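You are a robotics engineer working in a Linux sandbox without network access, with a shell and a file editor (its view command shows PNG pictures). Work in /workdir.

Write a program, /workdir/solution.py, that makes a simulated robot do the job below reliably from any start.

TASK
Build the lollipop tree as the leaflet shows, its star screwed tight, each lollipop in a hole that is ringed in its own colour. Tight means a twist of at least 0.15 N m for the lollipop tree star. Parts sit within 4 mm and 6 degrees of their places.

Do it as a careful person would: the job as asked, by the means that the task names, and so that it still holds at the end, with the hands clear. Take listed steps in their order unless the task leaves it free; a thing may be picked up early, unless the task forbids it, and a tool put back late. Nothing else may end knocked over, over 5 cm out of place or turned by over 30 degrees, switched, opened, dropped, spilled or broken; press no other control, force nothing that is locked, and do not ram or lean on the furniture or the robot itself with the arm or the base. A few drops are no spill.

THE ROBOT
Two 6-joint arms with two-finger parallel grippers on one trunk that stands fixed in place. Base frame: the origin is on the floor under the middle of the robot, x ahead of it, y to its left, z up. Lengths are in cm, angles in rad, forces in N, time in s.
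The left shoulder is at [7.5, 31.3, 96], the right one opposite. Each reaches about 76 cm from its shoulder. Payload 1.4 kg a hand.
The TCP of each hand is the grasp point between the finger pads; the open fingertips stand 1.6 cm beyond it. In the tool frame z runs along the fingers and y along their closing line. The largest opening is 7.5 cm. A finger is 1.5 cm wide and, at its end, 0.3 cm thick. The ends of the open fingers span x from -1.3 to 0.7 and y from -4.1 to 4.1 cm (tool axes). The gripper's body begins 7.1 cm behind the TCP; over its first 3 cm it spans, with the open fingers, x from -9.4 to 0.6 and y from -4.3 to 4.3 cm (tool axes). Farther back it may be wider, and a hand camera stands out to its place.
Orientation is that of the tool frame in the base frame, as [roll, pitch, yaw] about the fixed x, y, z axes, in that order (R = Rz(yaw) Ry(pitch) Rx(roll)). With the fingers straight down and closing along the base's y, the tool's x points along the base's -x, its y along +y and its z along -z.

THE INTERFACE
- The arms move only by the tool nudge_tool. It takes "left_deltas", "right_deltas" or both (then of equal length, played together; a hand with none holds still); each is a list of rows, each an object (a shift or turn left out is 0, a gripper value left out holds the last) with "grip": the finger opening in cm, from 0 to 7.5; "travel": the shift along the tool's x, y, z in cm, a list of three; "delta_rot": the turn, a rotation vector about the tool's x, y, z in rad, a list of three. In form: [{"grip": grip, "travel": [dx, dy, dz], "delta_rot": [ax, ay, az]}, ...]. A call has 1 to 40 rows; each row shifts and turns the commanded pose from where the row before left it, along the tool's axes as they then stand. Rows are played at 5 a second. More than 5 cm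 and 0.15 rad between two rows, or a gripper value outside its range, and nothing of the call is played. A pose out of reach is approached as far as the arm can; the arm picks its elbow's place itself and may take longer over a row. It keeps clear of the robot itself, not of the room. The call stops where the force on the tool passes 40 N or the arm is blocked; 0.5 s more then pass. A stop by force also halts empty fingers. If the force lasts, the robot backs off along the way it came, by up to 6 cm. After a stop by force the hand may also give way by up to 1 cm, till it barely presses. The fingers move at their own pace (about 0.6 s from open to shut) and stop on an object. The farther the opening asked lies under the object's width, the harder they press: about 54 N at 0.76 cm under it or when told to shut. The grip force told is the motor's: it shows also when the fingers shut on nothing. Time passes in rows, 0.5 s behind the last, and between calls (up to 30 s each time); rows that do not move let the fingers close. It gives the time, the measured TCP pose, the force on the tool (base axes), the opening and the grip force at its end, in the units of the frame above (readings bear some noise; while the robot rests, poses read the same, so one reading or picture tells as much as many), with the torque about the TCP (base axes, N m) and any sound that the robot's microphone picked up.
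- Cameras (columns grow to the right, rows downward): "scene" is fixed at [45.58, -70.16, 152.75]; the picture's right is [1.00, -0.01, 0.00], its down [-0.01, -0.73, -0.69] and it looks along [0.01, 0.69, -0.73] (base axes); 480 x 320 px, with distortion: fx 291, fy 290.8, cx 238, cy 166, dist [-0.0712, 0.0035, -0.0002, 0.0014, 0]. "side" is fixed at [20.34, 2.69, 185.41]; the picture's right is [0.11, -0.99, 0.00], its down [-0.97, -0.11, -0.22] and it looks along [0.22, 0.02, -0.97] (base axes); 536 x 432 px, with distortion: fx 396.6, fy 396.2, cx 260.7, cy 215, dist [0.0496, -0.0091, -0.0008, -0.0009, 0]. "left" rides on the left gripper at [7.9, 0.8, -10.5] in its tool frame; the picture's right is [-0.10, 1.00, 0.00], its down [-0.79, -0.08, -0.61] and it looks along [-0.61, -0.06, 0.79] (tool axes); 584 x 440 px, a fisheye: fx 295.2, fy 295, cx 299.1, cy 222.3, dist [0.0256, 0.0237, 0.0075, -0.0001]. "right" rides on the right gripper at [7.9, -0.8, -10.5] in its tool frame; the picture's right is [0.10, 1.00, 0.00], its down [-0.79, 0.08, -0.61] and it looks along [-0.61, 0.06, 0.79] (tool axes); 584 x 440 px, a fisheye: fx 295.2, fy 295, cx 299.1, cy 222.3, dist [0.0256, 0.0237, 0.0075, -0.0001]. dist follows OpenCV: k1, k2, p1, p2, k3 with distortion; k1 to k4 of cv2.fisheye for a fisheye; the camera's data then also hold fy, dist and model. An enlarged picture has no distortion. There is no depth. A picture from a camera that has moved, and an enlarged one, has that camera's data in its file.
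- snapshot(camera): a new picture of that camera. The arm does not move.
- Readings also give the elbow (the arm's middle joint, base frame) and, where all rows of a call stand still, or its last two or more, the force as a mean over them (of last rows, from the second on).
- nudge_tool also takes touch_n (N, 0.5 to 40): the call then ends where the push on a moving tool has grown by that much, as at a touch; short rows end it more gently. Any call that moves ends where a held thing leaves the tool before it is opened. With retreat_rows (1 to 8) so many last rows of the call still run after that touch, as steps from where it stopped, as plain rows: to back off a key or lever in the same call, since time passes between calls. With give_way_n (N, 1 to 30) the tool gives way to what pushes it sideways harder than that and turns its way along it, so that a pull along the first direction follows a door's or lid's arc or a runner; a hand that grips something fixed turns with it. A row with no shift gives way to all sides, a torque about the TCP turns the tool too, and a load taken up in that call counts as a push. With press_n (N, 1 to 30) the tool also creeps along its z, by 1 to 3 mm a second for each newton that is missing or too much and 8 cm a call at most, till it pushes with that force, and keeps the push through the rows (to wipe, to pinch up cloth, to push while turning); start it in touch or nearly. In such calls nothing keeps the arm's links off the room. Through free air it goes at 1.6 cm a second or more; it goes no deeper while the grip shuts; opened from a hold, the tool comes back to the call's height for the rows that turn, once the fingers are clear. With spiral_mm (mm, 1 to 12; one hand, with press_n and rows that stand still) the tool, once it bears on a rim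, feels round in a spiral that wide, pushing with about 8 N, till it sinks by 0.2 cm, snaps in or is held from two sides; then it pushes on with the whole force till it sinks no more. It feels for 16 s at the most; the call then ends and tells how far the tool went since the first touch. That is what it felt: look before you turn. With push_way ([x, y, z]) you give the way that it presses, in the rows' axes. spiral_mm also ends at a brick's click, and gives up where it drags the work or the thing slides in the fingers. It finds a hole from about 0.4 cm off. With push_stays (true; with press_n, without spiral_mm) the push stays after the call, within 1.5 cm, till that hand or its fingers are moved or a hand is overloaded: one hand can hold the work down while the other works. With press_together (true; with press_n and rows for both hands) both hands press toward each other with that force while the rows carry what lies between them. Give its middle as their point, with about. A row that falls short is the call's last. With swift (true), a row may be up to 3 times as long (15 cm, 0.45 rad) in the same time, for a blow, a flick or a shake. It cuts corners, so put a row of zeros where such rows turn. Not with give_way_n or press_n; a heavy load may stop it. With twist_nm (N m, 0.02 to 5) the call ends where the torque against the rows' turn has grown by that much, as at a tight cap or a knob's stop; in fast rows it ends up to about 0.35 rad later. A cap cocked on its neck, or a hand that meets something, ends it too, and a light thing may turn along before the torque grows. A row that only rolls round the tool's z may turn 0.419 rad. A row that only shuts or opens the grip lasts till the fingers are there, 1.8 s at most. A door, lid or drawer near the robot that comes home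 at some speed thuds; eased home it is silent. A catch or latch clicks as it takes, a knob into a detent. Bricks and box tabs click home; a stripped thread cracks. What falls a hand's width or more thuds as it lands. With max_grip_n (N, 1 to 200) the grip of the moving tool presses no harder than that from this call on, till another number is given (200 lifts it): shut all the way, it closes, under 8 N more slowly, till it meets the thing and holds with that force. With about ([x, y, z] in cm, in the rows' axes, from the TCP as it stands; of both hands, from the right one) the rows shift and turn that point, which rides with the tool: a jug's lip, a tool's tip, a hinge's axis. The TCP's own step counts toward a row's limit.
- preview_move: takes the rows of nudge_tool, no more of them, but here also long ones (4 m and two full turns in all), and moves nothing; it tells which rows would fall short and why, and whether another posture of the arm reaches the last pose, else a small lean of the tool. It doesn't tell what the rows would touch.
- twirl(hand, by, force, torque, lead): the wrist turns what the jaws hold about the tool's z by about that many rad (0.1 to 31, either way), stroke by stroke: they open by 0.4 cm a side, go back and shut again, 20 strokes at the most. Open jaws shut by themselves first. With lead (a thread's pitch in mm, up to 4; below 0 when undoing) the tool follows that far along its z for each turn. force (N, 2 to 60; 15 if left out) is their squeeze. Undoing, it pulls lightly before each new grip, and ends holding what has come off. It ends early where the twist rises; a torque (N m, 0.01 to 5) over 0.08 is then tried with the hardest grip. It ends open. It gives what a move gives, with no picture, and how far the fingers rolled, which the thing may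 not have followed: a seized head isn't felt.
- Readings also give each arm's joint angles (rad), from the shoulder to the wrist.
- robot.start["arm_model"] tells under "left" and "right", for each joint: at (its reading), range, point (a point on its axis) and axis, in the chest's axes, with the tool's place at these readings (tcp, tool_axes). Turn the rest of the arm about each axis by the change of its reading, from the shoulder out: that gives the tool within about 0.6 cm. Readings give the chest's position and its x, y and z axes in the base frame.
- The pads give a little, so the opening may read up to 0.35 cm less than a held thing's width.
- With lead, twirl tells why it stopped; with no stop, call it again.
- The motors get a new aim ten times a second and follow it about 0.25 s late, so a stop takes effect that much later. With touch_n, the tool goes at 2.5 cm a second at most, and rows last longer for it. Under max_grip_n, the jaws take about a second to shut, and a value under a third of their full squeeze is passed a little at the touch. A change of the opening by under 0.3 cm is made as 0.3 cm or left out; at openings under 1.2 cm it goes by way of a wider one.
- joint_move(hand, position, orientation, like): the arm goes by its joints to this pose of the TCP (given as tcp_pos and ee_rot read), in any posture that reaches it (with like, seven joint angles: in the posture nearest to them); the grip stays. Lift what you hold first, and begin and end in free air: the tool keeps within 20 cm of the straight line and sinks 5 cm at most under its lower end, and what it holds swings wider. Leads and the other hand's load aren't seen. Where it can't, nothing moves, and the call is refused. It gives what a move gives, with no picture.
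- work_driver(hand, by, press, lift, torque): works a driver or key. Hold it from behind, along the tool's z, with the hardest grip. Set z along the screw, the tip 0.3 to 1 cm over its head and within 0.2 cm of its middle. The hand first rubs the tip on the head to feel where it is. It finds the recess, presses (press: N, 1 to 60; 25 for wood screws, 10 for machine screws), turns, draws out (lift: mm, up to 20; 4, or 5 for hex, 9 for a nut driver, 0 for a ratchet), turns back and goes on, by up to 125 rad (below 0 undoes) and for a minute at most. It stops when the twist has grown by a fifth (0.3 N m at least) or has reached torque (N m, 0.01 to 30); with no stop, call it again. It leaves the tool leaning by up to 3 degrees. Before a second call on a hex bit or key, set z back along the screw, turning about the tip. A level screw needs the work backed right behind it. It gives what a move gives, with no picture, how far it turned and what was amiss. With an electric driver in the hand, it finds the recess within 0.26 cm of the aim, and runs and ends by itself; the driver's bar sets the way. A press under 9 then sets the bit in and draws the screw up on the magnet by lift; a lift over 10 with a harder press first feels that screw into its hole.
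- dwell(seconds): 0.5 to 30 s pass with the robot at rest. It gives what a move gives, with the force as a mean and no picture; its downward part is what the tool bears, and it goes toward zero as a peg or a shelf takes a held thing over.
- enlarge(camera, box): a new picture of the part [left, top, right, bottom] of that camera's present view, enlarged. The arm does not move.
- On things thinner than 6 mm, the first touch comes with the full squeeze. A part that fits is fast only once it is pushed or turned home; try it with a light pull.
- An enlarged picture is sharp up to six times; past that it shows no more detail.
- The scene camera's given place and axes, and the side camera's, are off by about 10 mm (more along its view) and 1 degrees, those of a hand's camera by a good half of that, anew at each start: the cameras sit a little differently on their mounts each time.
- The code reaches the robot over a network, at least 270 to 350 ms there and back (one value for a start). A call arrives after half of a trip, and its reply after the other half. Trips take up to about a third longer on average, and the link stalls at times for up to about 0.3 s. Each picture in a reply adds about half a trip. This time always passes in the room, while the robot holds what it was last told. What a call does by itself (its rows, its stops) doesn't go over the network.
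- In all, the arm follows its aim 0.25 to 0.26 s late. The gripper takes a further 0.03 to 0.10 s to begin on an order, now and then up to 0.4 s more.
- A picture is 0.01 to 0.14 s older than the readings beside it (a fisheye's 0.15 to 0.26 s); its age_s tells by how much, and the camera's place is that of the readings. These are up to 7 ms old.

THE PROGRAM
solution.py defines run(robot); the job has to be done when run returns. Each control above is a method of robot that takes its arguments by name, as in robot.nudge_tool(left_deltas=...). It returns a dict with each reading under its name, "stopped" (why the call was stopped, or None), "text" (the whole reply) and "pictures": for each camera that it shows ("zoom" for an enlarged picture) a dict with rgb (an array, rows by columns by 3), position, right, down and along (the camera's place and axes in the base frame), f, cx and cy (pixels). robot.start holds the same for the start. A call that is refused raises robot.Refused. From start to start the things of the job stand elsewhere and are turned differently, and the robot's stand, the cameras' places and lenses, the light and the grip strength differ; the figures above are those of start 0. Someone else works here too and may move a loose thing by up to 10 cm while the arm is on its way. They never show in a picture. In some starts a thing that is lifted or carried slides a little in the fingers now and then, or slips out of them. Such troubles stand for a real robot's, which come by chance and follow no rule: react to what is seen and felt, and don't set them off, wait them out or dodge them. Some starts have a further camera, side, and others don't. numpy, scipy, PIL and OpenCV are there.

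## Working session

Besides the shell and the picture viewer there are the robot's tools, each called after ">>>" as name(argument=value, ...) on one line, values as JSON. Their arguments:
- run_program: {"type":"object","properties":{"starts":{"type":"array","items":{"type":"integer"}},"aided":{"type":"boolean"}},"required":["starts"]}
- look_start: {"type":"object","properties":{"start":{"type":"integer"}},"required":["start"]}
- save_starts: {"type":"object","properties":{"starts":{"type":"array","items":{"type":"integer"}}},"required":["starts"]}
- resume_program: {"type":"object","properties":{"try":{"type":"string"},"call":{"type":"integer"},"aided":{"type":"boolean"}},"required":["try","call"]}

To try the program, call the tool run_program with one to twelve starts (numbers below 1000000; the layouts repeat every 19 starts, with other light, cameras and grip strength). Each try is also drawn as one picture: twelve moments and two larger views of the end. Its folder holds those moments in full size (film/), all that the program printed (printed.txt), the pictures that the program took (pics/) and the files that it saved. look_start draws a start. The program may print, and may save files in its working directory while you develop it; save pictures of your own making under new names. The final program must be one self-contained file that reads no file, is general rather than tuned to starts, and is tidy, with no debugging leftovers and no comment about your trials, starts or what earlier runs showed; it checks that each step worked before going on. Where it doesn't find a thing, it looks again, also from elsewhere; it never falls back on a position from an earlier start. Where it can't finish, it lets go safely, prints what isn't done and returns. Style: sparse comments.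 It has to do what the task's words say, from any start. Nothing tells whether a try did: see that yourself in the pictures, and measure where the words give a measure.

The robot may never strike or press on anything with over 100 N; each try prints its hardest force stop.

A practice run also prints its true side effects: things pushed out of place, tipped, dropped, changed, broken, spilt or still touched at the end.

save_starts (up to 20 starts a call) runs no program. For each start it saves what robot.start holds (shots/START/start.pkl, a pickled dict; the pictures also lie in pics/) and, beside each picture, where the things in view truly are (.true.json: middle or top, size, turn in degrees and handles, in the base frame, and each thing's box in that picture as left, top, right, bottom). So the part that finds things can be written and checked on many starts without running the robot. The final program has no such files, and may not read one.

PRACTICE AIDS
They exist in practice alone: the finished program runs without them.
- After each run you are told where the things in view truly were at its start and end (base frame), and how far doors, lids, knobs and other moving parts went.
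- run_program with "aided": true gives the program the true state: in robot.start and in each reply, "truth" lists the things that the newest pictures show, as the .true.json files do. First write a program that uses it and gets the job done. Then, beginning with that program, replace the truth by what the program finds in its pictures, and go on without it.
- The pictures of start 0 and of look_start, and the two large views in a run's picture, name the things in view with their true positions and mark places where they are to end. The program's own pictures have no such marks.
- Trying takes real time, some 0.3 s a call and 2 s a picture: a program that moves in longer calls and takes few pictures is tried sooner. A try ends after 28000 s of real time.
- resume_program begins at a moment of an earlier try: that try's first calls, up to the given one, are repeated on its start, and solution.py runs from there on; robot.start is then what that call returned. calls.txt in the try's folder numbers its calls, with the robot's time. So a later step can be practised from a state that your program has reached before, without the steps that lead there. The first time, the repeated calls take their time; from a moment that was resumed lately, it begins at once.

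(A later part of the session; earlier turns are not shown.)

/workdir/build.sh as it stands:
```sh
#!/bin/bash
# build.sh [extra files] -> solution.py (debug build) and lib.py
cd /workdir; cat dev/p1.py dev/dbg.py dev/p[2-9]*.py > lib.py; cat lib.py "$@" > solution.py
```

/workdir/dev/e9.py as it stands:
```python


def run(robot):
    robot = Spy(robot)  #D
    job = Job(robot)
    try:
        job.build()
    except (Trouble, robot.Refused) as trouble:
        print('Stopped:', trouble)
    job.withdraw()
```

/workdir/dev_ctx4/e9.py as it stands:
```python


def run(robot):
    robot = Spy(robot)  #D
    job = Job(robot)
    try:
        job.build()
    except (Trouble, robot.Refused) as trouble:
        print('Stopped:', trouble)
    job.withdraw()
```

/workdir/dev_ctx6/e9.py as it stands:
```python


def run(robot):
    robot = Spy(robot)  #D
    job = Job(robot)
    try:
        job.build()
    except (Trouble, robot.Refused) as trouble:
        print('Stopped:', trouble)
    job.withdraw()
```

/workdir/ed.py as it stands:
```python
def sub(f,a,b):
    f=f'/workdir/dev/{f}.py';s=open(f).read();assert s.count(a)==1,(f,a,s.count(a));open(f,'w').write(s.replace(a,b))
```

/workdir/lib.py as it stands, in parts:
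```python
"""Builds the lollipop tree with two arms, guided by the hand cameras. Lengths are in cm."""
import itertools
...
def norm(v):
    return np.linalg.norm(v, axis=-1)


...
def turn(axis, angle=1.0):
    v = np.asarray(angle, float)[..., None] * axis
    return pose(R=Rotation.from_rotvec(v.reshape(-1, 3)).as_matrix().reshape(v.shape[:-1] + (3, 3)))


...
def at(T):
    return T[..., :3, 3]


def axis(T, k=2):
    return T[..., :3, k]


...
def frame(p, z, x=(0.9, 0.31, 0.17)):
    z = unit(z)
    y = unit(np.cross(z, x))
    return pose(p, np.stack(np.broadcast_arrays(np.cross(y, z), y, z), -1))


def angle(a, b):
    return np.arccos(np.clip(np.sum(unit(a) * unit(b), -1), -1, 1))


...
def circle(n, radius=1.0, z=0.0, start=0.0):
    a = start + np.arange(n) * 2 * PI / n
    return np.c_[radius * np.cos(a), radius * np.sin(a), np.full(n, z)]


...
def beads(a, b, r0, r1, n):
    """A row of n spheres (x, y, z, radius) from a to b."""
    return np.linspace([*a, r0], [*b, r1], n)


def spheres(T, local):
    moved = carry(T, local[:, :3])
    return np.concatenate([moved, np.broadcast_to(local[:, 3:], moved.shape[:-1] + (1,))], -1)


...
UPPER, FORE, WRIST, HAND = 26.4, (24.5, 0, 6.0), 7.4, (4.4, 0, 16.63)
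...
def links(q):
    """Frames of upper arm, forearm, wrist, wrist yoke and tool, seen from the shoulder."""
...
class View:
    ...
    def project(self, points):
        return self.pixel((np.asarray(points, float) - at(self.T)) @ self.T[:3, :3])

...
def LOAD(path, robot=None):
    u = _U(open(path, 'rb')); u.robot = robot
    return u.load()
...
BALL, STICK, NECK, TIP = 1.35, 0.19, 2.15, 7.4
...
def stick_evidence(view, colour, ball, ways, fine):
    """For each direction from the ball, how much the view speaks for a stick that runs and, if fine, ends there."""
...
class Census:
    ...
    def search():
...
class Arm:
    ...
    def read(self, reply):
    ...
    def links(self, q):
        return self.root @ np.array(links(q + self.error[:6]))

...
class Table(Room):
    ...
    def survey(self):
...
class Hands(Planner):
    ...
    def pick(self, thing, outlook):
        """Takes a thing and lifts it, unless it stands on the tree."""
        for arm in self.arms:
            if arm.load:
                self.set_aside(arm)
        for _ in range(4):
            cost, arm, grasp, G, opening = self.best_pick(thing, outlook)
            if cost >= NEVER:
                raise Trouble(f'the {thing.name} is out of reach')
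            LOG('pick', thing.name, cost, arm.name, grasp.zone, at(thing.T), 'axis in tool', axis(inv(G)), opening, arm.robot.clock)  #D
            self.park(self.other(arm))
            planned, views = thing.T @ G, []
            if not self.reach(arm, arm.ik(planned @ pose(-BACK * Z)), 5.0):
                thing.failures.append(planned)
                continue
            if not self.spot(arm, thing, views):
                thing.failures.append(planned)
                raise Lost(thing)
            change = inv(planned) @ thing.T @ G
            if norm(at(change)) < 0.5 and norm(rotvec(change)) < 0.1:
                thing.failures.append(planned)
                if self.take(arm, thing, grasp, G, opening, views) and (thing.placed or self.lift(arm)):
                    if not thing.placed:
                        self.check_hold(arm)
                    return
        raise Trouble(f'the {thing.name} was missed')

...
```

View /workdir/a.png

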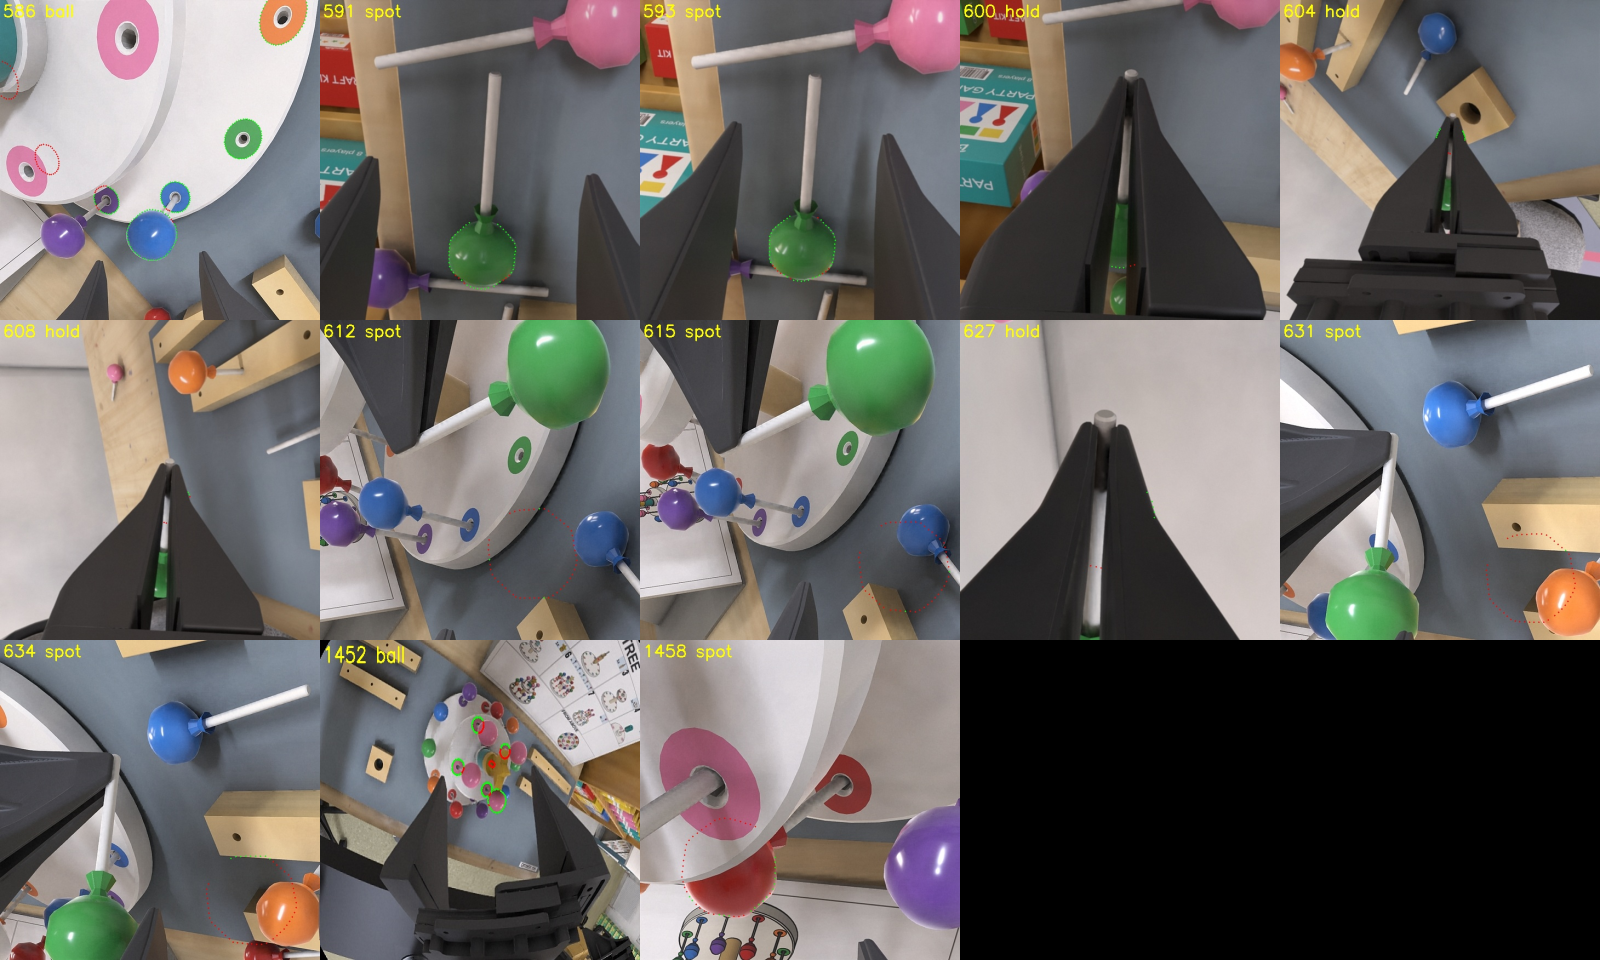

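```bash
cd /workdir; for s in 1 9; do grep -E "(LEAN|SEEN) pink| release |pick pink" runs/049_start$s/log.txt | awk '$1>1235' | sed 's/  */ /g; s/\[ /[/g; s/lollipop//; s/axis in tool/ax/' | grep -B1 -A1 pink | grep -v '^--' | cut -c1-140 | sed -E 's/\[[-0-9. e+]*\] closing/closing/'; echo; done
```

```text
1241 pick pink  2.22 left ball [51.08 -11.11 82.7 ] ax [-0.15 -0.5 -0.85] 4.22 2101.4
1265 release 2 1.6 closing [0.14 0.89 -0.43] ball [-0.39 0.1 5.81] axis [-3.83 0.14]
1268 LEAN pink  [-0.6 0.16 5.92] truth ([46.5, 10.1, 89.7], 5, -98.0) 2168.5
1268 pick pink  7.54 right stick [45.86 -29.07 76.52] ax [1. 0. -0.] 1.98 2168.5
1308 release 2 1.6 closing [0.83 0.46 0.31] ball [-0.4 0.31 5.85] axis [-4.11 0.17]
1311 LEAN pink  [-0.54 -0.15 5.92] truth ([46.2, 10.3, 89.7], 7, -100.0) 2234.5
1311 pick pink  7.59 left ball [46.14 49.29 76.62] ax [-0.49 0.64 -0.59] 3.42 2234.5
1347 release 2 1.6 closing [0.02 -0.76 0.65] ball [-1. -0.07 5.98] axis [-2.92 1.48]
1350 LEAN pink  [-0.32 0.75 5.92] truth ([40.4, 9.8, 89.7], 9, 65.0) 2307.1
1350 pick pink  13.47 right stick [57.11 -36.57 75.66] ax [-0.87 0. 0.5 ] 1.18 2307.1
1355 pick pink  14.65 right stick [57.17 -37.02 75.53] ax [-0.87 0. 0.5 ] 1.18 2316.1
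1398 release 2 1.6 closing [-0.36 0.86 0.37] ball [-0.51 0.01 6.08] axis [-3.95 0.03]
1401 LEAN pink  [-0.67 0.06 5.92] truth ([40.5, 4.0, 89.7], 6, 64.0) 2388.1
1415 SEEN pink [3.25 3.25 9.6 ] [-0.67 0.69 5.92] truth ([46.4, 10.1, 89.7], 8, -107.0)
1415 SEEN pink [3.25 -3.25 9.6 ] [0.53 -0.58 5.92] truth ([40.5, 4.0, 89.7], 6, 64.0)
1415 SEEN pink [-3.25 3.25 9.6 ] [-0.7 0.7 5.92] truth ([40.4, 9.7, 89.7], 9, 65.0)
1415 SEEN pink [-3.25 -3.25 9.6 ] [-0.65 0.11 5.92] truth ([40.5, 4.0, 89.7], 6, 64.0)
1415 pick pink  1.8 left ball [45.48 10.48 93.13] ax [-0.34 0. -0.94] 4.22 2410.2
1429 release 1 1.6 closing [0.56 -0.82 0.07] ball [0.02 0.49 5.91] axis [-0.49 4.26]
1432 LEAN pink  [-0.15 0.7 5.92] truth ([46.5, 10.2, 89.7], 6, -107.0) 2465.5
1432 pick pink  1.84 right ball [46.38 3.17 93.14] ax [-0.15 0.5 -0.85] 4.22 2465.5
1446 release 2 1.6 closing [-0.35 0.8 0.48] ball [-0.36 -0. 6.05] axis [-3.74 0.07]
1449 LEAN pink  [-0.61 0.12 5.92] truth ([46.5, 10.2, 89.7], 6, -107.0) 2492.4
1449 pick pink  1.52 left ball [39.93 9.49 93.09] ax [-0.34 0. -0.94] 4.22 2492.4
1463 release 2 1.6 closing [0.09 -1. 0.04] ball [-0.47 -0.05 5.92] axis [-4.03 0.33]
1466 LEAN pink  [-0.6 -0.05 5.92] truth ([40.7, 10.0, 89.7], 6, 66.0) 2516.4
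1488 SEEN pink [3.25 3.25 9.6 ] [-0.3 0.67 5.92] truth ([46.5, 10.2, 89.7], 6, -107.0)
1488 SEEN pink [3.25 -3.25 9.6 ] [-0.55 0.24 5.92] truth ([46.5, 10.2, 89.7], 6, -107.0)
1488 SEEN pink [-3.25 3.25 9.6 ] [-0.69 0.03 5.92] truth ([40.7, 10.0, 89.7], 6, 66.0)
1488 SEEN pink [-3.25 -3.25 9.6 ] [-0.67 -0.68 5.92] truth ([40.2, 4.3, 89.7], 9, 65.0)
1488 pick pink  1.74 left ball [39.91 4.93 93.1 ] ax [-0. 0.26 -0.97] 4.22 2557.1
1499 release 2 1.6 closing [-0.12 0.96 0.26] ball [-0.61 -0.11 5.98] axis [-4.14 -0.68]
1502 LEAN pink  [-0.76 -0.18 5.92] truth ([40.4, 4.1, 89.7], 6, 66.0) 2604.5
1516 SEEN pink [3.25 3.25 9.6 ] [-0.3 0.66 5.92] truth ([46.5, 10.2, 89.7], 6, -108.0)
1516 SEEN pink [3.25 -3.25 9.6 ] [-0.54 0.25 5.92] truth ([46.5, 10.2, 89.7], 6, -108.0)
1516 SEEN pink [-3.25 3.25 9.6 ] [-0.69 0.03 5.92] truth ([40.7, 10.0, 89.7], 6, 66.0)
1516 SEEN pink [-3.25 -3.25 9.6 ] [-0.69 -0.16 5.92] truth ([40.4, 4.1, 89.7], 6, 66.0)

1237 LEAN pink  [-0.56 0. 5.92] truth ([46.9, 4.7, 89.7], 5, -103.0) 2013.5
1237 pick pink  2.15 right ball [45.87 -1.01 93.33] ax [-0. 0.5 -0.87] 4.22 2013.5
1252 release 2 1.6 closing [-0.17 0.85 0.5 ] ball [-0.58 0.2 5.96] axis [-4.12 -0.25]
1255 LEAN pink  [-0.78 0.61 5.92] truth ([46.5, -1.0, 89.7], 9, -73.0) 2040.4
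1255 pick pink  2.14 right ball [45.81 -1.03 93.33] ax [-0. 0.5 -0.87] 4.22 2040.4
1267 release 2 1.6 closing [-0.17 0.84 0.51] ball [-0.58 0.09 5.93] axis [-4.32 -0.15]
1270 LEAN pink  [-0.79 0.58 5.92] truth ([46.5, -1.0, 89.7], 9, -72.0) 2059.1
1270 pick pink  2.13 right ball [45.78 -1.05 93.33] ax [-0. 0.5 -0.87] 4.22 2059.1
1281 release 2 1.6 closing [-0.16 0.84 0.51] ball [-0.75 0.26 5.93] axis [-4.59 -0.59]
1284 LEAN pink  [-0.79 0.61 5.92] truth ([46.5, -1.0, 89.7], 9, -73.0) 2076.1
1284 pick pink  2.14 right ball [45.8 -1.03 93.33] ax [-0. 0.5 -0.87] 4.22 2076.1
1295 release 2 1.6 closing [-0.16 0.84 0.51] ball [-0.72 0.14 5.94] axis [-4.69 -0.33]
1298 LEAN pink  [-0.78 0.3 5.92] truth ([46.4, -1.1, 89.7], 7, -74.0) 2093.6
1298 pick pink  1.66 right ball [40.26 -1.91 93.33] ax [-0.34 0. -0.94] 4.22 2093.6
1310 release 2 1.6 closing [0.39 -0.92 0.02] ball [-0.46 -0.03 5.94] axis [-4.19 0.31]
1313 LEAN pink  [-0.57 -0.07 5.92] truth ([40.2, -0.7, 89.7], 5, 31.0) 2114.0
1329 SEEN pink [3.25 3.25 9.6 ] [-0.67 0.73 5.92] truth ([46.6, 5.0, 89.7], 8, -112.0)
1329 SEEN pink [3.25 -3.25 9.6 ] [-0.77 0.63 5.92] truth ([46.5, -1.0, 89.7], 9, -73.0)
1329 SEEN pink [-3.25 3.25 9.6 ] [-0.68 -0.66 5.92] truth ([40.2, -0.7, 89.7], 5, 31.0)
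1329 SEEN pink [-3.25 -3.25 9.6 ] [-0.57 -0.03 5.92] truth ([40.2, -0.7, 89.7], 5, 31.0)
1341 release 0 1.6 closing [0.66 0.75 -0.06] ball [0.55 0.05 5.82] axis [3.85 0.22]
1344 pick pink  3.1 left ball [45.05 4.55 93.35] ax [-0.34 0. -0.94] 3.42 2182.7
1360 release 1 1.6 closing [0.61 -0.79 0.06] ball [-0.02 0.54 5.93] axis [-0.4 4.3]
1363 LEAN pink  [-0.12 0.76 5.92] truth ([46.7, 5.2, 89.7], 6, -113.0) 2212.6
1363 pick pink  2.13 right ball [45.83 -1.03 93.33] ax [-0. 0.5 -0.87] 4.22 2212.6
1377 release 2 1.6 closing [-0.15 0.84 0.52] ball [-0.61 0.14 5.89] axis [-4.56 -0.82]
1380 LEAN pink  [-0.79 0.6 5.92] truth ([46.5, -1.0, 89.7], 9, -72.0) 2237.6
1380 pick pink  2.14 right ball [45.8 -1.03 93.33] ax [-0. 0.5 -0.87] 4.22 2237.6
1391 release 2 1.6 closing [-0.15 0.85 0.51] ball [-0.65 0.3 5.9 ] axis [-4.42 -0.37]
1394 LEAN pink  [-0.79 0.58 5.92] truth ([46.5, -0.9, 89.7], 9, -72.0) 2254.8
1394 pick pink  2.13 right ball [45.78 -1.04 93.33] ax [-0. 0.5 -0.87] 4.22 2254.8
1405 release 2 1.6 closing [-0.17 0.83 0.53] ball [-0.6 0.14 5.9 ] axis [-4.38 -0.69]
1408 LEAN pink  [-0.79 0.6 5.92] truth ([46.5, -1.0, 89.7], 9, -72.0) 2272.5
1408 pick pink  2.14 right ball [45.8 -1.03 93.33] ax [-0. 0.5 -0.87] 4.22 2272.5
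1418 release 2 1.6 closing [-0.16 0.85 0.51] ball [-0.72 0.08 5.95] axis [-4.51 -0.17]
1421 LEAN pink  [-0.79 0.61 5.92] truth ([46.5, -1.0, 89.7], 9, -72.0) 2289.6
1421 pick pink  1.89 left ball [40.49 4.58 93.35] ax [-0.33 0.26 -0.91] 4.22 2289.6
1435 release 2 1.6 closing [-0.11 -0.96 0.25] ball [-0.38 -0.18 5.93] axis [-4.26 -0.35]
1438 LEAN pink  [-0.6 -0.02 5.92] truth ([40.0, -0.5, 89.7], 7, 29.0) 2313.8
1452 SEEN pink [3.25 3.25 9.6 ] [-0.77 0.8 5.92] truth ([46.5, 5.0, 89.7], 9, -118.0)
1452 SEEN pink [3.25 -3.25 9.6 ] [-0.69 0.68 5.92] truth ([46.5, -1.0, 89.7], 9, -73.0)
1452 SEEN pink [-3.25 3.25 9.6 ] [-0.72 0.04 5.92] truth ([40.0, -0.5, 89.7], 7, 29.0)
1452 SEEN pink [-3.25 -3.25 9.6 ] [-0.53 -0.5 5.92] truth ([40.0, -0.5, 89.7], 7, 29.0)
1471 release 0 1.6 closing [-0.43 0.71 0.55] ball [0.35 0.19 5.79] axis [4.17 0.12]
1500 release 0 1.6 closing [0.66 0.75 -0.05] ball [0.49 0.02 5.85] axis [4.12 0.49]
1503 pick pink  2.29 left ball [44.93 4.53 93.35] ax [-0.34 0. -0.94] 4.22 2433.5
1506 pick pink  2.42 left ball [45.37 4.33 93.5 ] ax [-0.34 0. -0.94] 4.22 2439.9
1517 release 1 1.6 closing [0.54 -0.84 0.06] ball [-0.13 0.48 5.88] axis [-0.63 3.98]
1520 LEAN pink  [-0.04 0.78 5.92] truth ([46.8, 5.2, 89.7], 6, -118.0) 2457.9
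1520 pick pink  2.08 right ball [45.92 -1.06 93.33] ax [-0. 0.5 -0.87] 4.22 2457.9
1534 release 2 1.6 closing [-0.17 0.85 0.51] ball [-0.66 0.26 5.94] axis [-4.53 -0.49]
1537 LEAN pink  [-0.78 0.26 5.92] truth ([46.4, -1.1, 89.7], 7, -72.0) 2483.6
1537 pick pink  1.38 right ball [39.44 -1.15 93.33] ax [-0.34 0. -0.94] 4.22 2483.6
1547 release 2 1.6 closing [0.16 -0.99 0.03] ball [-0.46 -0.14 5.92] axis [-4.27 -0.26]
1550 LEAN pink  [-0.55 -0.02 5.92] truth ([40.2, -0.7, 89.7], 5, 29.0) 2502.8
1646 release 0 1.6 closing [-0.44 0.67 0.6 ] ball [0.5 0.12 5.86] axis [3.41 0.17]
1691 release 0 1.6 closing [-0.45 0.72 0.53] ball [0.49 0.15 5.62] axis [3.92 0.4 ]
1710 SEEN pink [3.25 3.25 9.6 ] [0.72 0.81 5.92] truth ([47.1, 5.5, 89.7], 9, -117.0)
1710 SEEN pink [3.25 -3.25 9.6 ] [-0.73 0.71 5.92] truth ([46.5, -1.0, 89.7], 9, -72.0)
1710 SEEN pink [-3.25 3.25 9.6 ] [-0.72 0.67 5.92] truth ([40.2, -0.7, 89.7], 5, 29.0)
1710 SEEN pink [-3.25 -3.25 9.6 ] [-0.59 -0.12 5.92] truth ([40.2, -0.7, 89.7], 5, 29.0)
1721 release 0 1.6 closing [-0.25 0.81 0.54] ball [0.54 0.09 5.86] axis [4.42 -1.04]
1754 release 0 1.6 closing [0.6 0.73 -0.34] ball [0.46 0.02 5.8 ] axis [4.31 -0.02]
1757 pick pink  1.54 left ball [46. 5.57 93.35] ax [-0.17 -0.26 -0.95] 4.22 2856.3
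1771 release 2 1.6 closing [-0.06 0.96 -0.27] ball [-0.48 0.12 5.9 ] axis [-3.96 0.2 ]
1774 LEAN pink  [-0.41 0.03 5.92] truth ([46.7, 5.1, 89.7], 2, -114.0) 2884.3
1774 pick pink  2.15 right ball [45.92 -1. 93.33] ax [-0. 0.5 -0.87] 4.22 2884.3
1788 release 2 1.6 closing [-0.1 0.87 0.49] ball [-0.65 0.11 5.93] axis [-4.35 -0.34]
1791 LEAN pink  [-0.77 -0.07 5.92] truth ([46.5, -1.0, 89.7], 6, -69.0) 2909.1
1791 pick pink  1.62 left ball [39.55 3.63 93.34] ax [-0.34 0. -0.94] 4.22 2909.1
1805 release 2 1.6 closing [0.06 -1. -0. ] ball [-0.45 -0.07 5.95] axis [-4.12 0.38]
1808 LEAN pink  [-0.64 -0.05 5.92] truth ([40.3, -0.7, 89.7], 7, 31.0) 2933.6
```

```bash
cd /workdir; ls runs/049_start9 | head -20; ls runs/049_start9/film; tail -5 runs/049_start9/printed.txt; ls runs/049_start9/pics | tail -3; cat dev/e2.py; cat t13.py
```

```text
at1034.pkl
at1066.pkl
at1136.pkl
at1185.pkl
at1217.pkl
at1237.pkl
at1255.pkl
at1270.pkl
at1284.pkl
at1298.pkl
at1313.pkl
at1344.pkl
at1363.pkl
at1380.pkl
at1394.pkl
at1408.pkl
at142.pkl
at1421.pkl
at1438.pkl
at1458.pkl
00_0s.png
01_55s.png
02_153s.png
03_274s.png
04_429s.png
05_655s.png
06_996s.png
07_1226s.png
08_1509s.png
09_1857s.png
10_2543s.png
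11_2938s.png
The lollipop tree is built.
988_zoom.png
990_zoom.json
990_zoom.png
class Lab(Job):
    def peek(self,arm,thing,mouth,tag):
        upper=mouth[2]>0;view=self.tree_view(arm,thing,mouth,upper)
        tree,q=self.tree_in(view,mouth,upper);hole=tree@radial(mouth)
        guesses = hole @ pose(np.array([0 * Z, *circle(4, 0.7)]) + (TIP - 1.6 + 0.12 * upper) * Z)
        T, quality = locate([view], thing, guesses, [0.5, 0.5, 0.03] + [1e-3] * 3, np.eye(4))
        tilt=np.degrees(axis(inv(self.base@radial(mouth))@hole)[:2])
        LOG(tag,at(inv(hole)@T)[:2],'q',quality,q,'tilt',tilt);SHOT(view,'ball',(thing.pieces,T),(self.marks(upper),tree))
        return hole,T
    def cycle(self,slot,n):
        thing,mouth=slot.thing,slot.mouth;thing.failures=[]
        self.pick(thing, dict.fromkeys(self.arms, np.array([g.finish for g in GRASPS['lollipop']])), lift=False)
        arm=thing.holder
        try:
            hole,T=self.peek(arm,thing,mouth,'TAKEN')
            thing.T=frame(at(T),at(T)-at(hole)+.9*axis(hole));arm.hold=inv(thing.T)@arm.T
            joint=Joint(arm,hole);depth=-joint.tip[2]
            sides = circle(4) @ (inv(joint.mouth) @ joint.hole)[:3, :3].T
            closing = unit(axis(inv(joint.mouth) @ arm.T, 1) * [1, 1, 0])
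            along,lean,push,press,soft=n%2,[.07,.095][n//2%2],[.2,.05][n//4%2],[.15,-.05][n//8%2],0
            k=np.argmax(np.abs(sides@closing)*(2*along-1)+self.random.uniform(0,.01,4))
            joint.trace([(.1-depth)*Z]*2)
            joint.trace([(push-.06)*sides[k]-depth*Z+press*joint.down]*2,lean*np.cross(Z,sides[k]))
            if soft: arm.grip(0,6)
            LOG('VAR',k,along,lean,push,press,soft,'closing',axis(inv(hole)@arm.T,1),'ball',at(inv(hole)@thing.T),'axis',np.degrees(axis(inv(hole)@thing.T)[:2]))
            self.peek(arm,thing,mouth,'GRIP')
            arm.load=thing.holder=None
            arm.grip(arm.width+1.6)
            arm.back_off(5)
            self.measure_lean(thing,mouth,[self.tree_view(arm,thing,mouth,mouth[2]>0)])
        finally:
            if arm.load: self.let_go(arm,.8)
def run(robot):
    t=REVIVE('/workdir/runs/033_start5/at187.pkl',robot,Lab)
    lower=sorted(map(Slot,t.ring_colours,BASE_HOLES),key=lambda slot:-slot.mouth[0])
    t.slots=[lower[0],lower[3]]
    for slot in t.slots:
        t.fill(slot);crept=False
        for n in range(16):
            try:
                t.cycle(slot,n)
                b=np.abs(at(inv(t.base@radial(slot.mouth))@slot.thing.T)[:2]).min()
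                if not crept and .12<b<.35:
                    crept=True;arm=max(t.arms,key=lambda a:norm(a.q-a.rest))
                    for k in range(4):
                        for _ in range(k+1): arm.robot.dwell(seconds=25)
                        t.peek(arm,slot.thing,slot.mouth,'CREEP')
            except Trouble as e: LOG('TROUBLE',e)
import sys,re
num=lambda s:[float(x) for x in re.findall(r'-?\d+\.?\d*',s)]
for r in sys.argv[1:]:
    row=''
    for l in open(f'runs/{r}/log.txt'):
        w=l.split()
        if w[1]=='TROUBLE': print(row,l.strip());row=''
        if w[1] in('TAKEN','GRIP','OPEN'):
            n=num(l.split(w[1])[1]);row+=f' {w[1][0]}({n[0]:5.2f},{n[1]:5.2f}|{n[2]:.1f}|{n[4]:4.1f},{n[5]:4.1f})'
        if w[1]=='VAR':
            n=num(l.split('VAR')[1]);row=w[0].rjust(3)+row+f' k{n[0]:.0f} a{n[1]:.0f} l{n[2]:.2f} pu{n[3]:.1f} pr{n[4]:5.2f} s{n[5]:.0f} c({n[6]:4.1f},{n[7]:4.1f}) ax({n[12]:4.1f},{n[13]:4.1f})'
        if w[1]=='LEAN':
            n=num(l.split('lollipop')[1]);print(row,f'-> ({n[0]:5.2f},{n[1]:5.2f}) {n[6]:.0f}');row=''
```

```bash
cd /workdir; cat tl.py; cat > t14.py <<'E'
import os;os.environ['OFF']='1'
exec(open('lib.py').read())
import sys
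ims=[]
for f in sys.argv[1:]:
    v,shapes=LOAD(f'runs/{f}.pkl');pieces,T=shapes[0]
    E=frame(0*Z,at(T)-at(v.T),-axis(T));s0=angle(axis(E),-axis(T));sl=s0+np.arange(-.4,.4,.01)
    ways=np.c_[np.sin(sl),0*sl,np.cos(sl)]@E[:3,:3].T
    a=stick_evidence(v,pieces[0][0],at(T),ways,False);b=stick_evidence(v,pieces[0][0],at(T),ways,True)
    print(f,np.degrees(s0));print(a[::3]);print(b[::1])
    im=v.rgb.copy()
    for k in range(0,len(sl),5): cv2.circle(im,tuple(v.project(at(T)+TIP*ways[k]+.5*axis(E,1)).astype(int).tolist()),2,(255,0,0) if k!=40 else (0,255,0),-1)
    ims.append(cv2.resize(im,(700,700)))
cv2.imwrite('a.png',np.hstack(ims)[...,::-1])
E
./build.sh dev/e9.py; export OMP_NUM_THREADS=1 OPENBLAS_NUM_THREADS=1; python t14.py 049_start1/dbg/0971_hold 049_start1/dbg/0798_hold
```

```text
import os,glob,sys;os.environ['OFF']='1';exec(open('lib.py').read())
from PIL import Image
BX={0:48,1:43,2:53,3:48,4:48,5:43,6:38,7:48,8:38,9:43,10:38,11:43,13:48,14:48,15:48,16:43,17:43,18:43}
def nominal(s): s%=19;return np.array([BX[s],{2:-3}.get(s,7 if s in(1,3,5,6,7,14,17,18) else 2),77.2])
def tdir(x):
    t,y=np.radians([x['tilt'],x['yaw']]);return np.array([np.sin(t)*np.cos(y),np.sin(t)*np.sin(y),np.cos(t)])
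SETS=[0,1,2,5,9,10,11,14,17]
def ortho(vs,z,xs,ys,img=lambda v:v.smooth):
    P=np.stack([*np.meshgrid(xs,ys,indexing='ij'),np.full((len(xs),len(ys)),z)],-1)
    L=[]
    for a in {v.arm for v in vs}:
        own=[v for v in vs if v.arm is a]
        free=ndimage.binary_erosion(np.max([v.rgb.mean(-1) for v in own],0)>.5*a.white.mean(),iterations=3).astype(np.float32)
        for v in own:
            px=v.project(P);o=v.sample(img(v),px);o[(v.sample(free,px)<.99)|(v.ray(px)[...,2]>-.5)]=np.nan;L.append(o)
    return np.array(L)
def draw(v,pieces,T,im=None,reach=.1,s=1):
    if im is None: im=cv2.resize(v.rgb,None,fx=s,fy=s)
    p,n,px,w=edges(v,pieces,T,reach)
    for a,b in zip(v.project(carry(T,p)),w):
        cv2.circle(im,tuple(int(round((c+.5)*s-.5)) for c in a),1,(0,255,0) if b>.25 else (255,0,0),-1)
    return im
def mont(ims,n,name='a.png',size=None):
    if size: ims=[cv2.resize(i,size,interpolation=cv2.INTER_AREA) for i in ims]
    ims=list(ims)+[np.zeros_like(ims[0])]*(-len(ims)%n)
    Image.fromarray(np.vstack([np.hstack(ims[k:k+n]) for k in range(0,len(ims),n)])).save(name)
def tri(vs,pxs):
    D=[v.ray(np.array(p,float)) for v,p in zip(vs,pxs)];M=[np.eye(3)-np.outer(d,d) for d in D]
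    return np.linalg.solve(sum(M),sum(m@at(v.T) for m,v in zip(M,vs)))
def getset(s):
    A,V,tr,T=LOAD(f'cal/cal{s}.pkl');vs=[v for t,v in V if t!='tips']
    for v in vs:v.place()
    return A,vs,tr,T,T@pose(-nominal(s)-[.7,0,0])
def check(things,tr,W):
    tr=list(tr)
    for t in things:
        if t is None: print('  MISSING');continue
        T=inv(W)@t.T;c=at(T)+axis(T)*{'lollipop':-3.1,'trunk':6.4,'tier':1.55,'bead':1.3,'star':2.7}[t.kind]
        m=[x for x in tr if t.name.split()[0] in x['name'] and norm(c-x['centre'])<4]
        e=c-m[0]['centre'] if m else None;tl=np.degrees(angle(axis(T),Z))
        if m: tr.remove(m[0])
        if e is None or norm(e)>.8 or abs(tl-m[0]['tilt'])>8 or getattr(t,'quality',1)<.35: print('  ',t.name,c,'err',e,'tilt',round(tl),m and m[0]['tilt'],'q',round(getattr(t,'quality',1),2),getattr(t,'n',''))
    print('  unmatched',[(x['name'],x['centre']) for x in tr])
import warnings;warnings.filterwarnings('ignore')
ALL=[s for s in range(19) if os.path.exists(f'sv/{s}.pkl')]
def getsv(s):
    t,tr=LOAD(f'sv/{s}.pkl');return t,tr,t.base@pose(-nominal(s)-[.7,0,0])
PAL=np.array([(220,30,30),(255,140,0),(0,180,0),(30,60,255),(140,50,200),(255,150,200),(0,200,200),(255,255,0),(170,120,50),(220,190,140),(255,255,255),(90,110,130),(140,140,140),(30,30,30),(90,50,10),(0,0,0)],np.uint8)
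def crop(v,p,r,im=None,n=200):
    E=frame(at(v.T),p-at(v.T),axis(v.T,0));d=norm(p-at(v.T));g=np.linspace(-r,r,n)
    px=v.project(carry(E,np.stack([*np.meshgrid(g,g),np.full((n,n),d)],-1)))
    return v.sample(v.rgb if im is None else im,px)
def nearest(vs,p,k):
    ok=[v for v in vs if v.sample(unhidden(v),v.project(p[None]))[0]>.5 and (p-at(v.T))@axis(v.T)>0]
    return sorted(ok,key=lambda v:norm(at(v.T)-p))[:k]
def tpos(tr,W,name): return [carry(W,[x['centre']])[0] for x in tr if name in x['name']]

def getst(s):
    t,tr=LOAD(f'st/{s}.pkl');t.__class__=globals().get('Job',Turner);level=t.arms[0].shoulder[2]
    t.stand[0]=block((-30, -44, level - 16), (17.7, 44, level - 6))
    for y in t.things: y.failures=[];y.pieces=Thing(y.kind,y.T,y.colour if y.kind=='lollipop' else None).pieces
    return t,tr
def desc(g):
    M=inv(g.G);a=axis(M);return f'{g.zone} sl{np.degrees(np.arctan2(-a[0],-a[2])):.0f} sk{np.degrees(np.arcsin(a[1])):.0f} h{carry(g.G,[g.point])[0,2]:.1f} d{g.point[2]}'
def paint(v,T,tag='',n=380,r=5.0,pc=None):
    im=v.rgb.copy();S=2;im=cv2.resize(im,None,fx=S,fy=S,interpolation=cv2.INTER_CUBIC)
    p,_,_=silhouette(v,[('x',GLOBE),('x',tube(STICK,-TIP,-NECK,24))],T)
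    P=(v.project(carry(T,p))+.5)*S-.5
    for a in P: cv2.circle(im,tuple(int(round(c)) for c in a),2,(0,255,0),-1)
    lo,hi=P.min(0),P.max(0);c=(lo+hi)/2;h=max((hi-lo).max()/2*1.25,100)
    im=cv2.resize(cv2.getRectSubPix(im,(int(2*h),int(2*h)),tuple(c)),(n,n),interpolation=cv2.INTER_AREA)
    cv2.putText(im,tag,(4,16),0,.5,(255,255,0),1);return im
049_start1/dbg/0971_hold 69.35859782266549
[3.05 3.38 3.43 3.97 4.06 4.17 4.28 5.74 5.28 5.04 4.97 4.61 4.62 4.01 4.04 3.85 3.54 3.62 3.3  3.54 3.27 3.33 2.46 1.17 1.34 1.12 0.44]
[ 3.03  3.07  3.27  3.3   3.19  3.19  3.34  3.75  3.97  3.86  3.78  3.98  4.02  4.1   4.17  4.17  4.21  5.9   5.97  5.43  4.12  4.26  4.05  3.94  3.79  4.06  3.79  3.56
  3.46  3.45  3.49  3.36  3.23  4.3   4.45  4.42  4.63  4.41  4.33  5.83  6.    5.69  3.46  2.57  2.53  2.36  2.61  3.48  4.09  3.87  2.96  2.87  3.64  3.98  3.59  3.26
  3.27  2.9   3.77  3.79  3.46  2.61  1.76  1.84  1.96  1.71  1.02  0.32  1.07  1.52  1.75  1.85  1.07 -0.15  0.44  1.01  0.68 -0.48 -1.06 -0.91]
049_start1/dbg/0798_hold 36.10498225212333
[ 0.    0.    0.    0.    0.46  0.95  1.27  1.27  1.5   1.52  1.88  2.59  3.04  3.42  3.07  3.    2.26  1.71  2.2   2.16  1.23  1.25  1.52  0.48  1.12  0.61 -0.52]
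[ 0.    0.    0.    0.    0.    0.    0.    0.01  0.09  0.46  0.6   0.61  0.18  0.26  0.82  0.58  0.51  2.08  1.68  1.61  0.96  1.94  1.67  1.03  2.31  1.72  2.03  1.47
  1.09  2.02  2.29  2.32  2.91  1.96  2.34  2.42  3.13  2.68  3.09  3.66  3.94  1.69  2.24  2.08  2.69  2.91  1.68  1.2   0.79  1.46  0.94  0.26  0.74  0.59  0.96  0.42
  0.65  0.88  1.92  1.37  1.23  1.81  1.43  1.2   1.41  1.5   1.46  1.15  0.77  0.61  0.52  1.18  1.01  0.82  0.63  0.36  0.41 -0.64 -0.69 -0.82]
```

View /workdir/a.png

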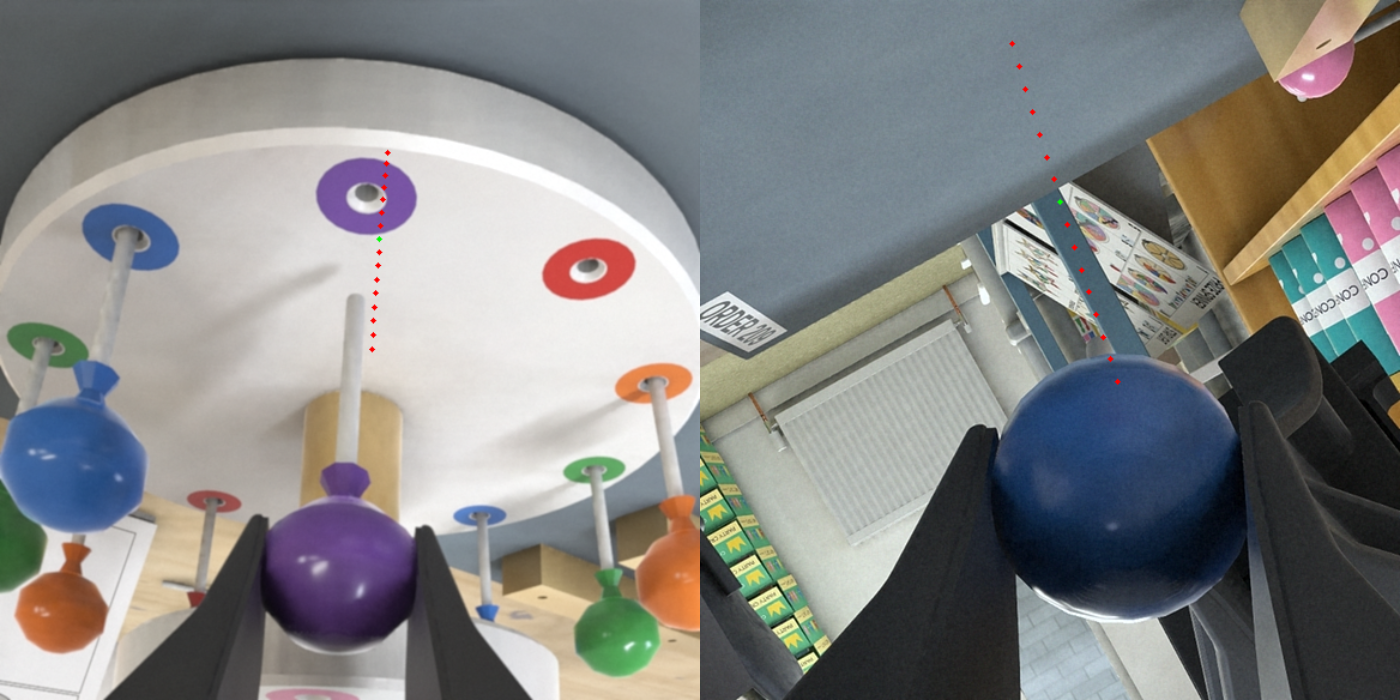

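```bash
cd /workdir; for s in 1 9; do echo "start $s tier (shift, rot)"; grep -E "^[0-9]+    tree|pick pink" runs/049_start$s/log.txt | awk -v a=$([ $s = 1 ] && echo 1241 || echo 1190) '$1>a && $1<a+130' | sed 's/  */ /g; s/\[ /[/g' | cut -c1-70 | head -14; done; echo; grep -h -B1 -A0 -E "^[0-9]+    tree" runs/049_start{1,9}/log.txt | grep trace | sed -E 's/.*tip \[([^]]*)\].*/\1/' | awk '{printf "%s ", $3}'; grep -E "stroke|turn " runs/049_start9/log.txt | tail -8
```

```text
start 1 tier (shift, rot)
1259 tree [0.24 -0.04 0.1 ] [-0.05 0.36 -1.11] q 0.75
1264 tree [0.18 0.01 0.12] [-0.01 0.36 -0.1 ] q 0.76
1268 tree [0.1 0.04 0.12] [0.09 0.32 0.51] q 0.8
1268 pick pink lollipop 7.54 right stick [45.86 -29.07 76.52] axis in 
1303 tree [0.22 0.06 0.12] [0. 0.53 0.55] q 0.52
1307 tree [0.42 0.01 0.13] [0.25 1.19 1.29] q 0.57
1311 tree [0.22 0.01 0.18] [-0. 0.18 1.52] q 0.61
1311 pick pink lollipop 7.59 left ball [46.14 49.29 76.62] axis in too
1330 tree [-0.02 -0.16 0.09] [0.05 0.16 1.62] q 0.63
1346 tree [0.33 0.3 0.02] [-0.66 0.67 -2.93] q 0.62
1350 tree [0.16 0.02 0.1 ] [0.06 0.22 -1.97] q 0.62
1350 pick pink lollipop 13.47 right stick [57.11 -36.57 75.66] axis in
1355 pick pink lollipop 14.65 right stick [57.17 -37.02 75.53] axis in
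start 9 tier (shift, rot)
1201 tree [0.04 -0.07 0.17] [0.07 -0.21 -0.38] q 0.46
1201 tree [0. -0.17 0.05] [-0.07 0.33 -0.42] q 0.41
1201 tree [0. -0.17 0.2 ] [-0.32 0.1 -0.43] q 0.47
1201 tree [0.07 -0.06 0.17] [-0.05 -0.24 -0.37] q 0.45
1201 tree [0.04 -0.16 0.06] [-0.11 0.29 -0.42] q 0.41
1201 tree [0.04 -0.17 0.17] [-0.48 0.09 -0.45] q 0.48
1201 tree [0.01 -0.06 0.16] [0.16 -0.25 -0.37] q 0.46
1201 tree [-0.03 -0.15 0.21] [-0.13 0.1 -0.44] q 0.46
1201 tree [-0. -0.13 0.14] [-0.36 -0.04 -0.56] q 0.5
1201 tree [0.09 -0.03 0.15] [-0.1 -0.29 -0.35] q 0.46
1201 tree [0.07 -0.12 0.07] [-0.22 0.25 -0.42] q 0.41
1201 tree [-0.06 -0.11 0.2 ] [0. 0.03 -0.44] q 0.45
1201 tree [-0.05 -0.12 0.08] [0.01 0.31 -0.41] q 0.41
1201 tree [-0.03 -0.08 0.14] [-0.29 -0.14 -0.55] q 0.5

-1.63 -1.74 -1.46 -1.77 -1.51 -1.53 -1.76 -1.66 -1.6 -1.59 -1.6 -1.67 -1.54 -1.52 -1.49 -1.57 -1.61 -1.64 -1.46 -1.62 -1.71 -1.67 -1.71 -1.56 -1.65 -1.69 -1.21 -1.59 -1.47 -1.64 356 stroke left 10 [ 0.18 -0.01 13.51] 596.0
369 stroke right 14 [ 0.09  0.1  13.47] 621.0
383 stroke left 10 [ 0.17 -0.03 13.47] 644.6
396 stroke right 14 [ 0.09  0.12 13.42] 669.1
410 stroke left 10 [ 0.22 -0.01 13.44] 692.4
423 stroke right 14 [ 0.08  0.09 13.39] 717.1
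428       turn 67.5 w 1.18 M 0.35 net 0.27
429       turn 70.5 w 1.18 M 0.35 net 0.27
```

```bash
cd /workdir; cat > t15.py <<'E'
import re,glob,sys,numpy as np,collections
D=collections.defaultdict(list)
for f in sum([glob.glob(f'runs/{r}_start*/log.txt') for r in sys.argv[1:]],[]):
    for l in open(f):
        m=re.search(r'LEAN (\w+) lollipop \[([^]]*)\].*truth \(\[([^]]*)\], (\d+)',l)
        if not m: continue
        b=np.array(m[2].split(),float);t=int(m[4])
        if np.abs(b[:2]).min()>.2: continue
        k=np.argmax(np.abs(b[:2]));D[(m[1]=='pink','rt'[k]+'+-'[int(b[k]<0)])].append((round(float(np.hypot(*b[:2])),2),t))
for k in sorted(D): print(k,' '.join(f'{a}:{t}' for a,t in sorted(D[k])))
E
python t15.py 043 044 045 046 047 048 049
```

```text
(False, 'r+') 0.13:5 0.25:5 0.34:5 0.44:3 0.44:3 0.49:5 0.5:3 0.53:5 0.55:5 0.57:5 0.57:5 0.58:5 0.59:5 0.59:5 0.59:5 0.6:5 0.6:5 0.62:5 0.62:5 0.62:6 0.62:6 0.63:5 0.63:6 0.64:5 0.67:5 0.68:5 0.69:6 0.72:6
(False, 'r-') 0.49:3 0.54:5 0.56:4 0.63:5 0.64:5 0.66:5
(False, 't+') 0.41:6 0.48:5 0.5:5 0.5:5 0.52:5 0.54:5 0.55:5 0.58:5 0.6:5 0.69:5
(False, 't-') 0.45:4 0.55:5 0.55:5 0.58:5
(True, 'r+') 0.34:9 0.61:9 0.65:9 0.66:9
(True, 'r-') 0.41:2 0.53:7 0.55:5 0.56:5 0.56:7 0.57:5 0.6:6 0.6:7 0.62:5 0.62:6 0.63:9 0.64:5 0.64:7 0.64:9 0.67:6 0.69:9 0.69:9 0.73:6 0.73:9 0.77:6 0.78:6 0.8:9 0.8:9
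(True, 't+') 0.55:9 0.6:9 0.63:9 0.66:9 0.69:9 0.7:9 0.72:6 0.77:6 0.78:6
(True, 't-') 0.58:9 0.59:9 0.69:9
```

```bash
cd /workdir; export OMP_NUM_THREADS=1 OPENBLAS_NUM_THREADS=1; cat > t16.py <<'E'
exec(open('tl.py').read())
for s in (1,9,6,16):
    t,tr=LOAD(f'runs/049_start{s}/survey.pkl')
    print(s,[(x['name'].split()[0],x['tilt']) for x in tr if x['tilt']<40])
    for a in t.arms:
        q=a.rest
        for q in (a.rest,a.rest+[0,.1,-.05,0,0,0],a.rest+[0,.15,-.15,.05,0,0]):
            upper, fore, wrist, yoke, tool = a.links(q)
            limb = np.concatenate([spheres(fore, beads((0, 0, 2), FORE, 5.5, 4.5, 6)), spheres(wrist, beads((0, 0, 0), (4, 0, 0), 4.5, 4, 2))], -2)
            gripper = spheres(tool, a.gripper(7.5));root = spheres(upper, beads((0, 0, -4), UPPER * Z, 7, 5, 6))
            apart = lambda a, b: (norm(a[..., None, :3] - b[..., None, :, :3]) - a[..., None, 3] - b[..., None, :, 3]).min((-1, -2))
            camera, bulk = gripper[..., -1:, :], spheres(tool, np.array([[0, 0, 0, 4], [-4.4, 0, -7, 5.5]]))
            print('   ',a.name,round(apart(limb, camera),1),round(apart(root, np.concatenate([camera, bulk], -2)),1),round(((at(yoke) - a.shoulder) * axis(turn(Z, q[..., 0]), 0)).sum(-1),1),at(tool),end=';')
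        print()
E
python t16.py
```

```text
Traceback (most recent call last):
  File "/workdir/t16.py", line 3, in <module>
    t,tr=LOAD(f'runs/049_start{s}/survey.pkl')
         ~~~~^^^^^^^^^^^^^^^^^^^^^^^^^^^^^^^^^
  File "<string>", line 269, in LOAD
AttributeError: Can't get attribute 'Refused' on <module '__main__' from '/workdir/t16.py'>
```

```bash
cd /workdir; export OMP_NUM_THREADS=1 OPENBLAS_NUM_THREADS=1; python - <<'E'
from ed import sub
sub('dbg',"""    def persistent_load(self, k):""","""    def find_class(self, m, n):
        return Exception if n == 'Refused' else super().find_class(m, n)
    def persistent_load(self, k):""")
E
./build.sh dev/e9.py; python t16.py
```

```text
1 [('lollipop', 0), ('lollipop', 0), ('lollipop', 0), ('orange', 2), ('green', 2), ('green', 2), ('pink', 2)]
    left 7.3 4.1 17.5 [ 25.16  37.24 103.9 ];    left 7.3 5.0 19.9 [ 26.66  37.81 103.45];    left 6.8 5.6 20.8 [ 27.48  38.13 105.08];
    right 7.0 3.7 17.7 [ 25.42 -36.91 103.94];    right 7.0 4.5 20.1 [ 26.92 -37.46 103.47];    right 6.6 5.1 21.0 [ 27.76 -37.78 105.1 ];
9 [('lollipop', 0), ('lollipop', 0), ('lollipop', 0), ('orange', 2), ('orange', 2), ('blue', 2), ('purple', 2), ('pink', 2), ('pink', 2)]
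    left 7.8 4.0 17.5 [ 25.41  36.74 104.33];    left 7.8 4.9 19.9 [ 26.93  37.25 103.88];    left 7.3 5.8 20.8 [ 27.77  37.54 105.52];
    right 6.8 3.8 17.0 [ 24.04 -36.57 103.56];    right 6.8 4.4 19.5 [ 25.53 -37.16 103.19];    right 6.3 5.0 20.3 [ 26.33 -37.49 104.82];
6 [('lollipop', 0), ('lollipop', 0), ('lollipop', 0), ('purple', 2), ('pink', 2)]
    left 7.0 3.1 17.5 [ 25.18  36.35 104.  ];    left 7.0 3.8 20.0 [ 26.68  36.91 103.56];    left 6.4 4.3 20.9 [ 27.51  37.24 105.19];
    right 7.0 2.6 17.4 [ 24.02 -37.36 103.54];    right 7.0 3.2 19.9 [ 25.51 -37.93 103.13];    right 6.2 3.8 20.8 [ 26.34 -38.26 104.76];
16 [('lollipop', 0), ('lollipop', 0), ('lollipop', 0), ('orange', 2), ('purple', 2), ('orange', 2), ('pink', 2), ('pink', 2)]
    left 7.9 3.7 17.3 [ 25.08  37.46 104.22];    left 7.9 4.6 19.8 [ 26.61  37.99 103.78];    left 7.4 5.4 20.6 [ 27.42  38.28 105.42];
    right 7.0 2.9 17.7 [ 25.67 -37.15 104.19];    right 7.0 3.7 20.1 [ 27.18 -37.67 103.72];    right 6.4 4.2 21.0 [ 28.02 -37.97 105.35];
```

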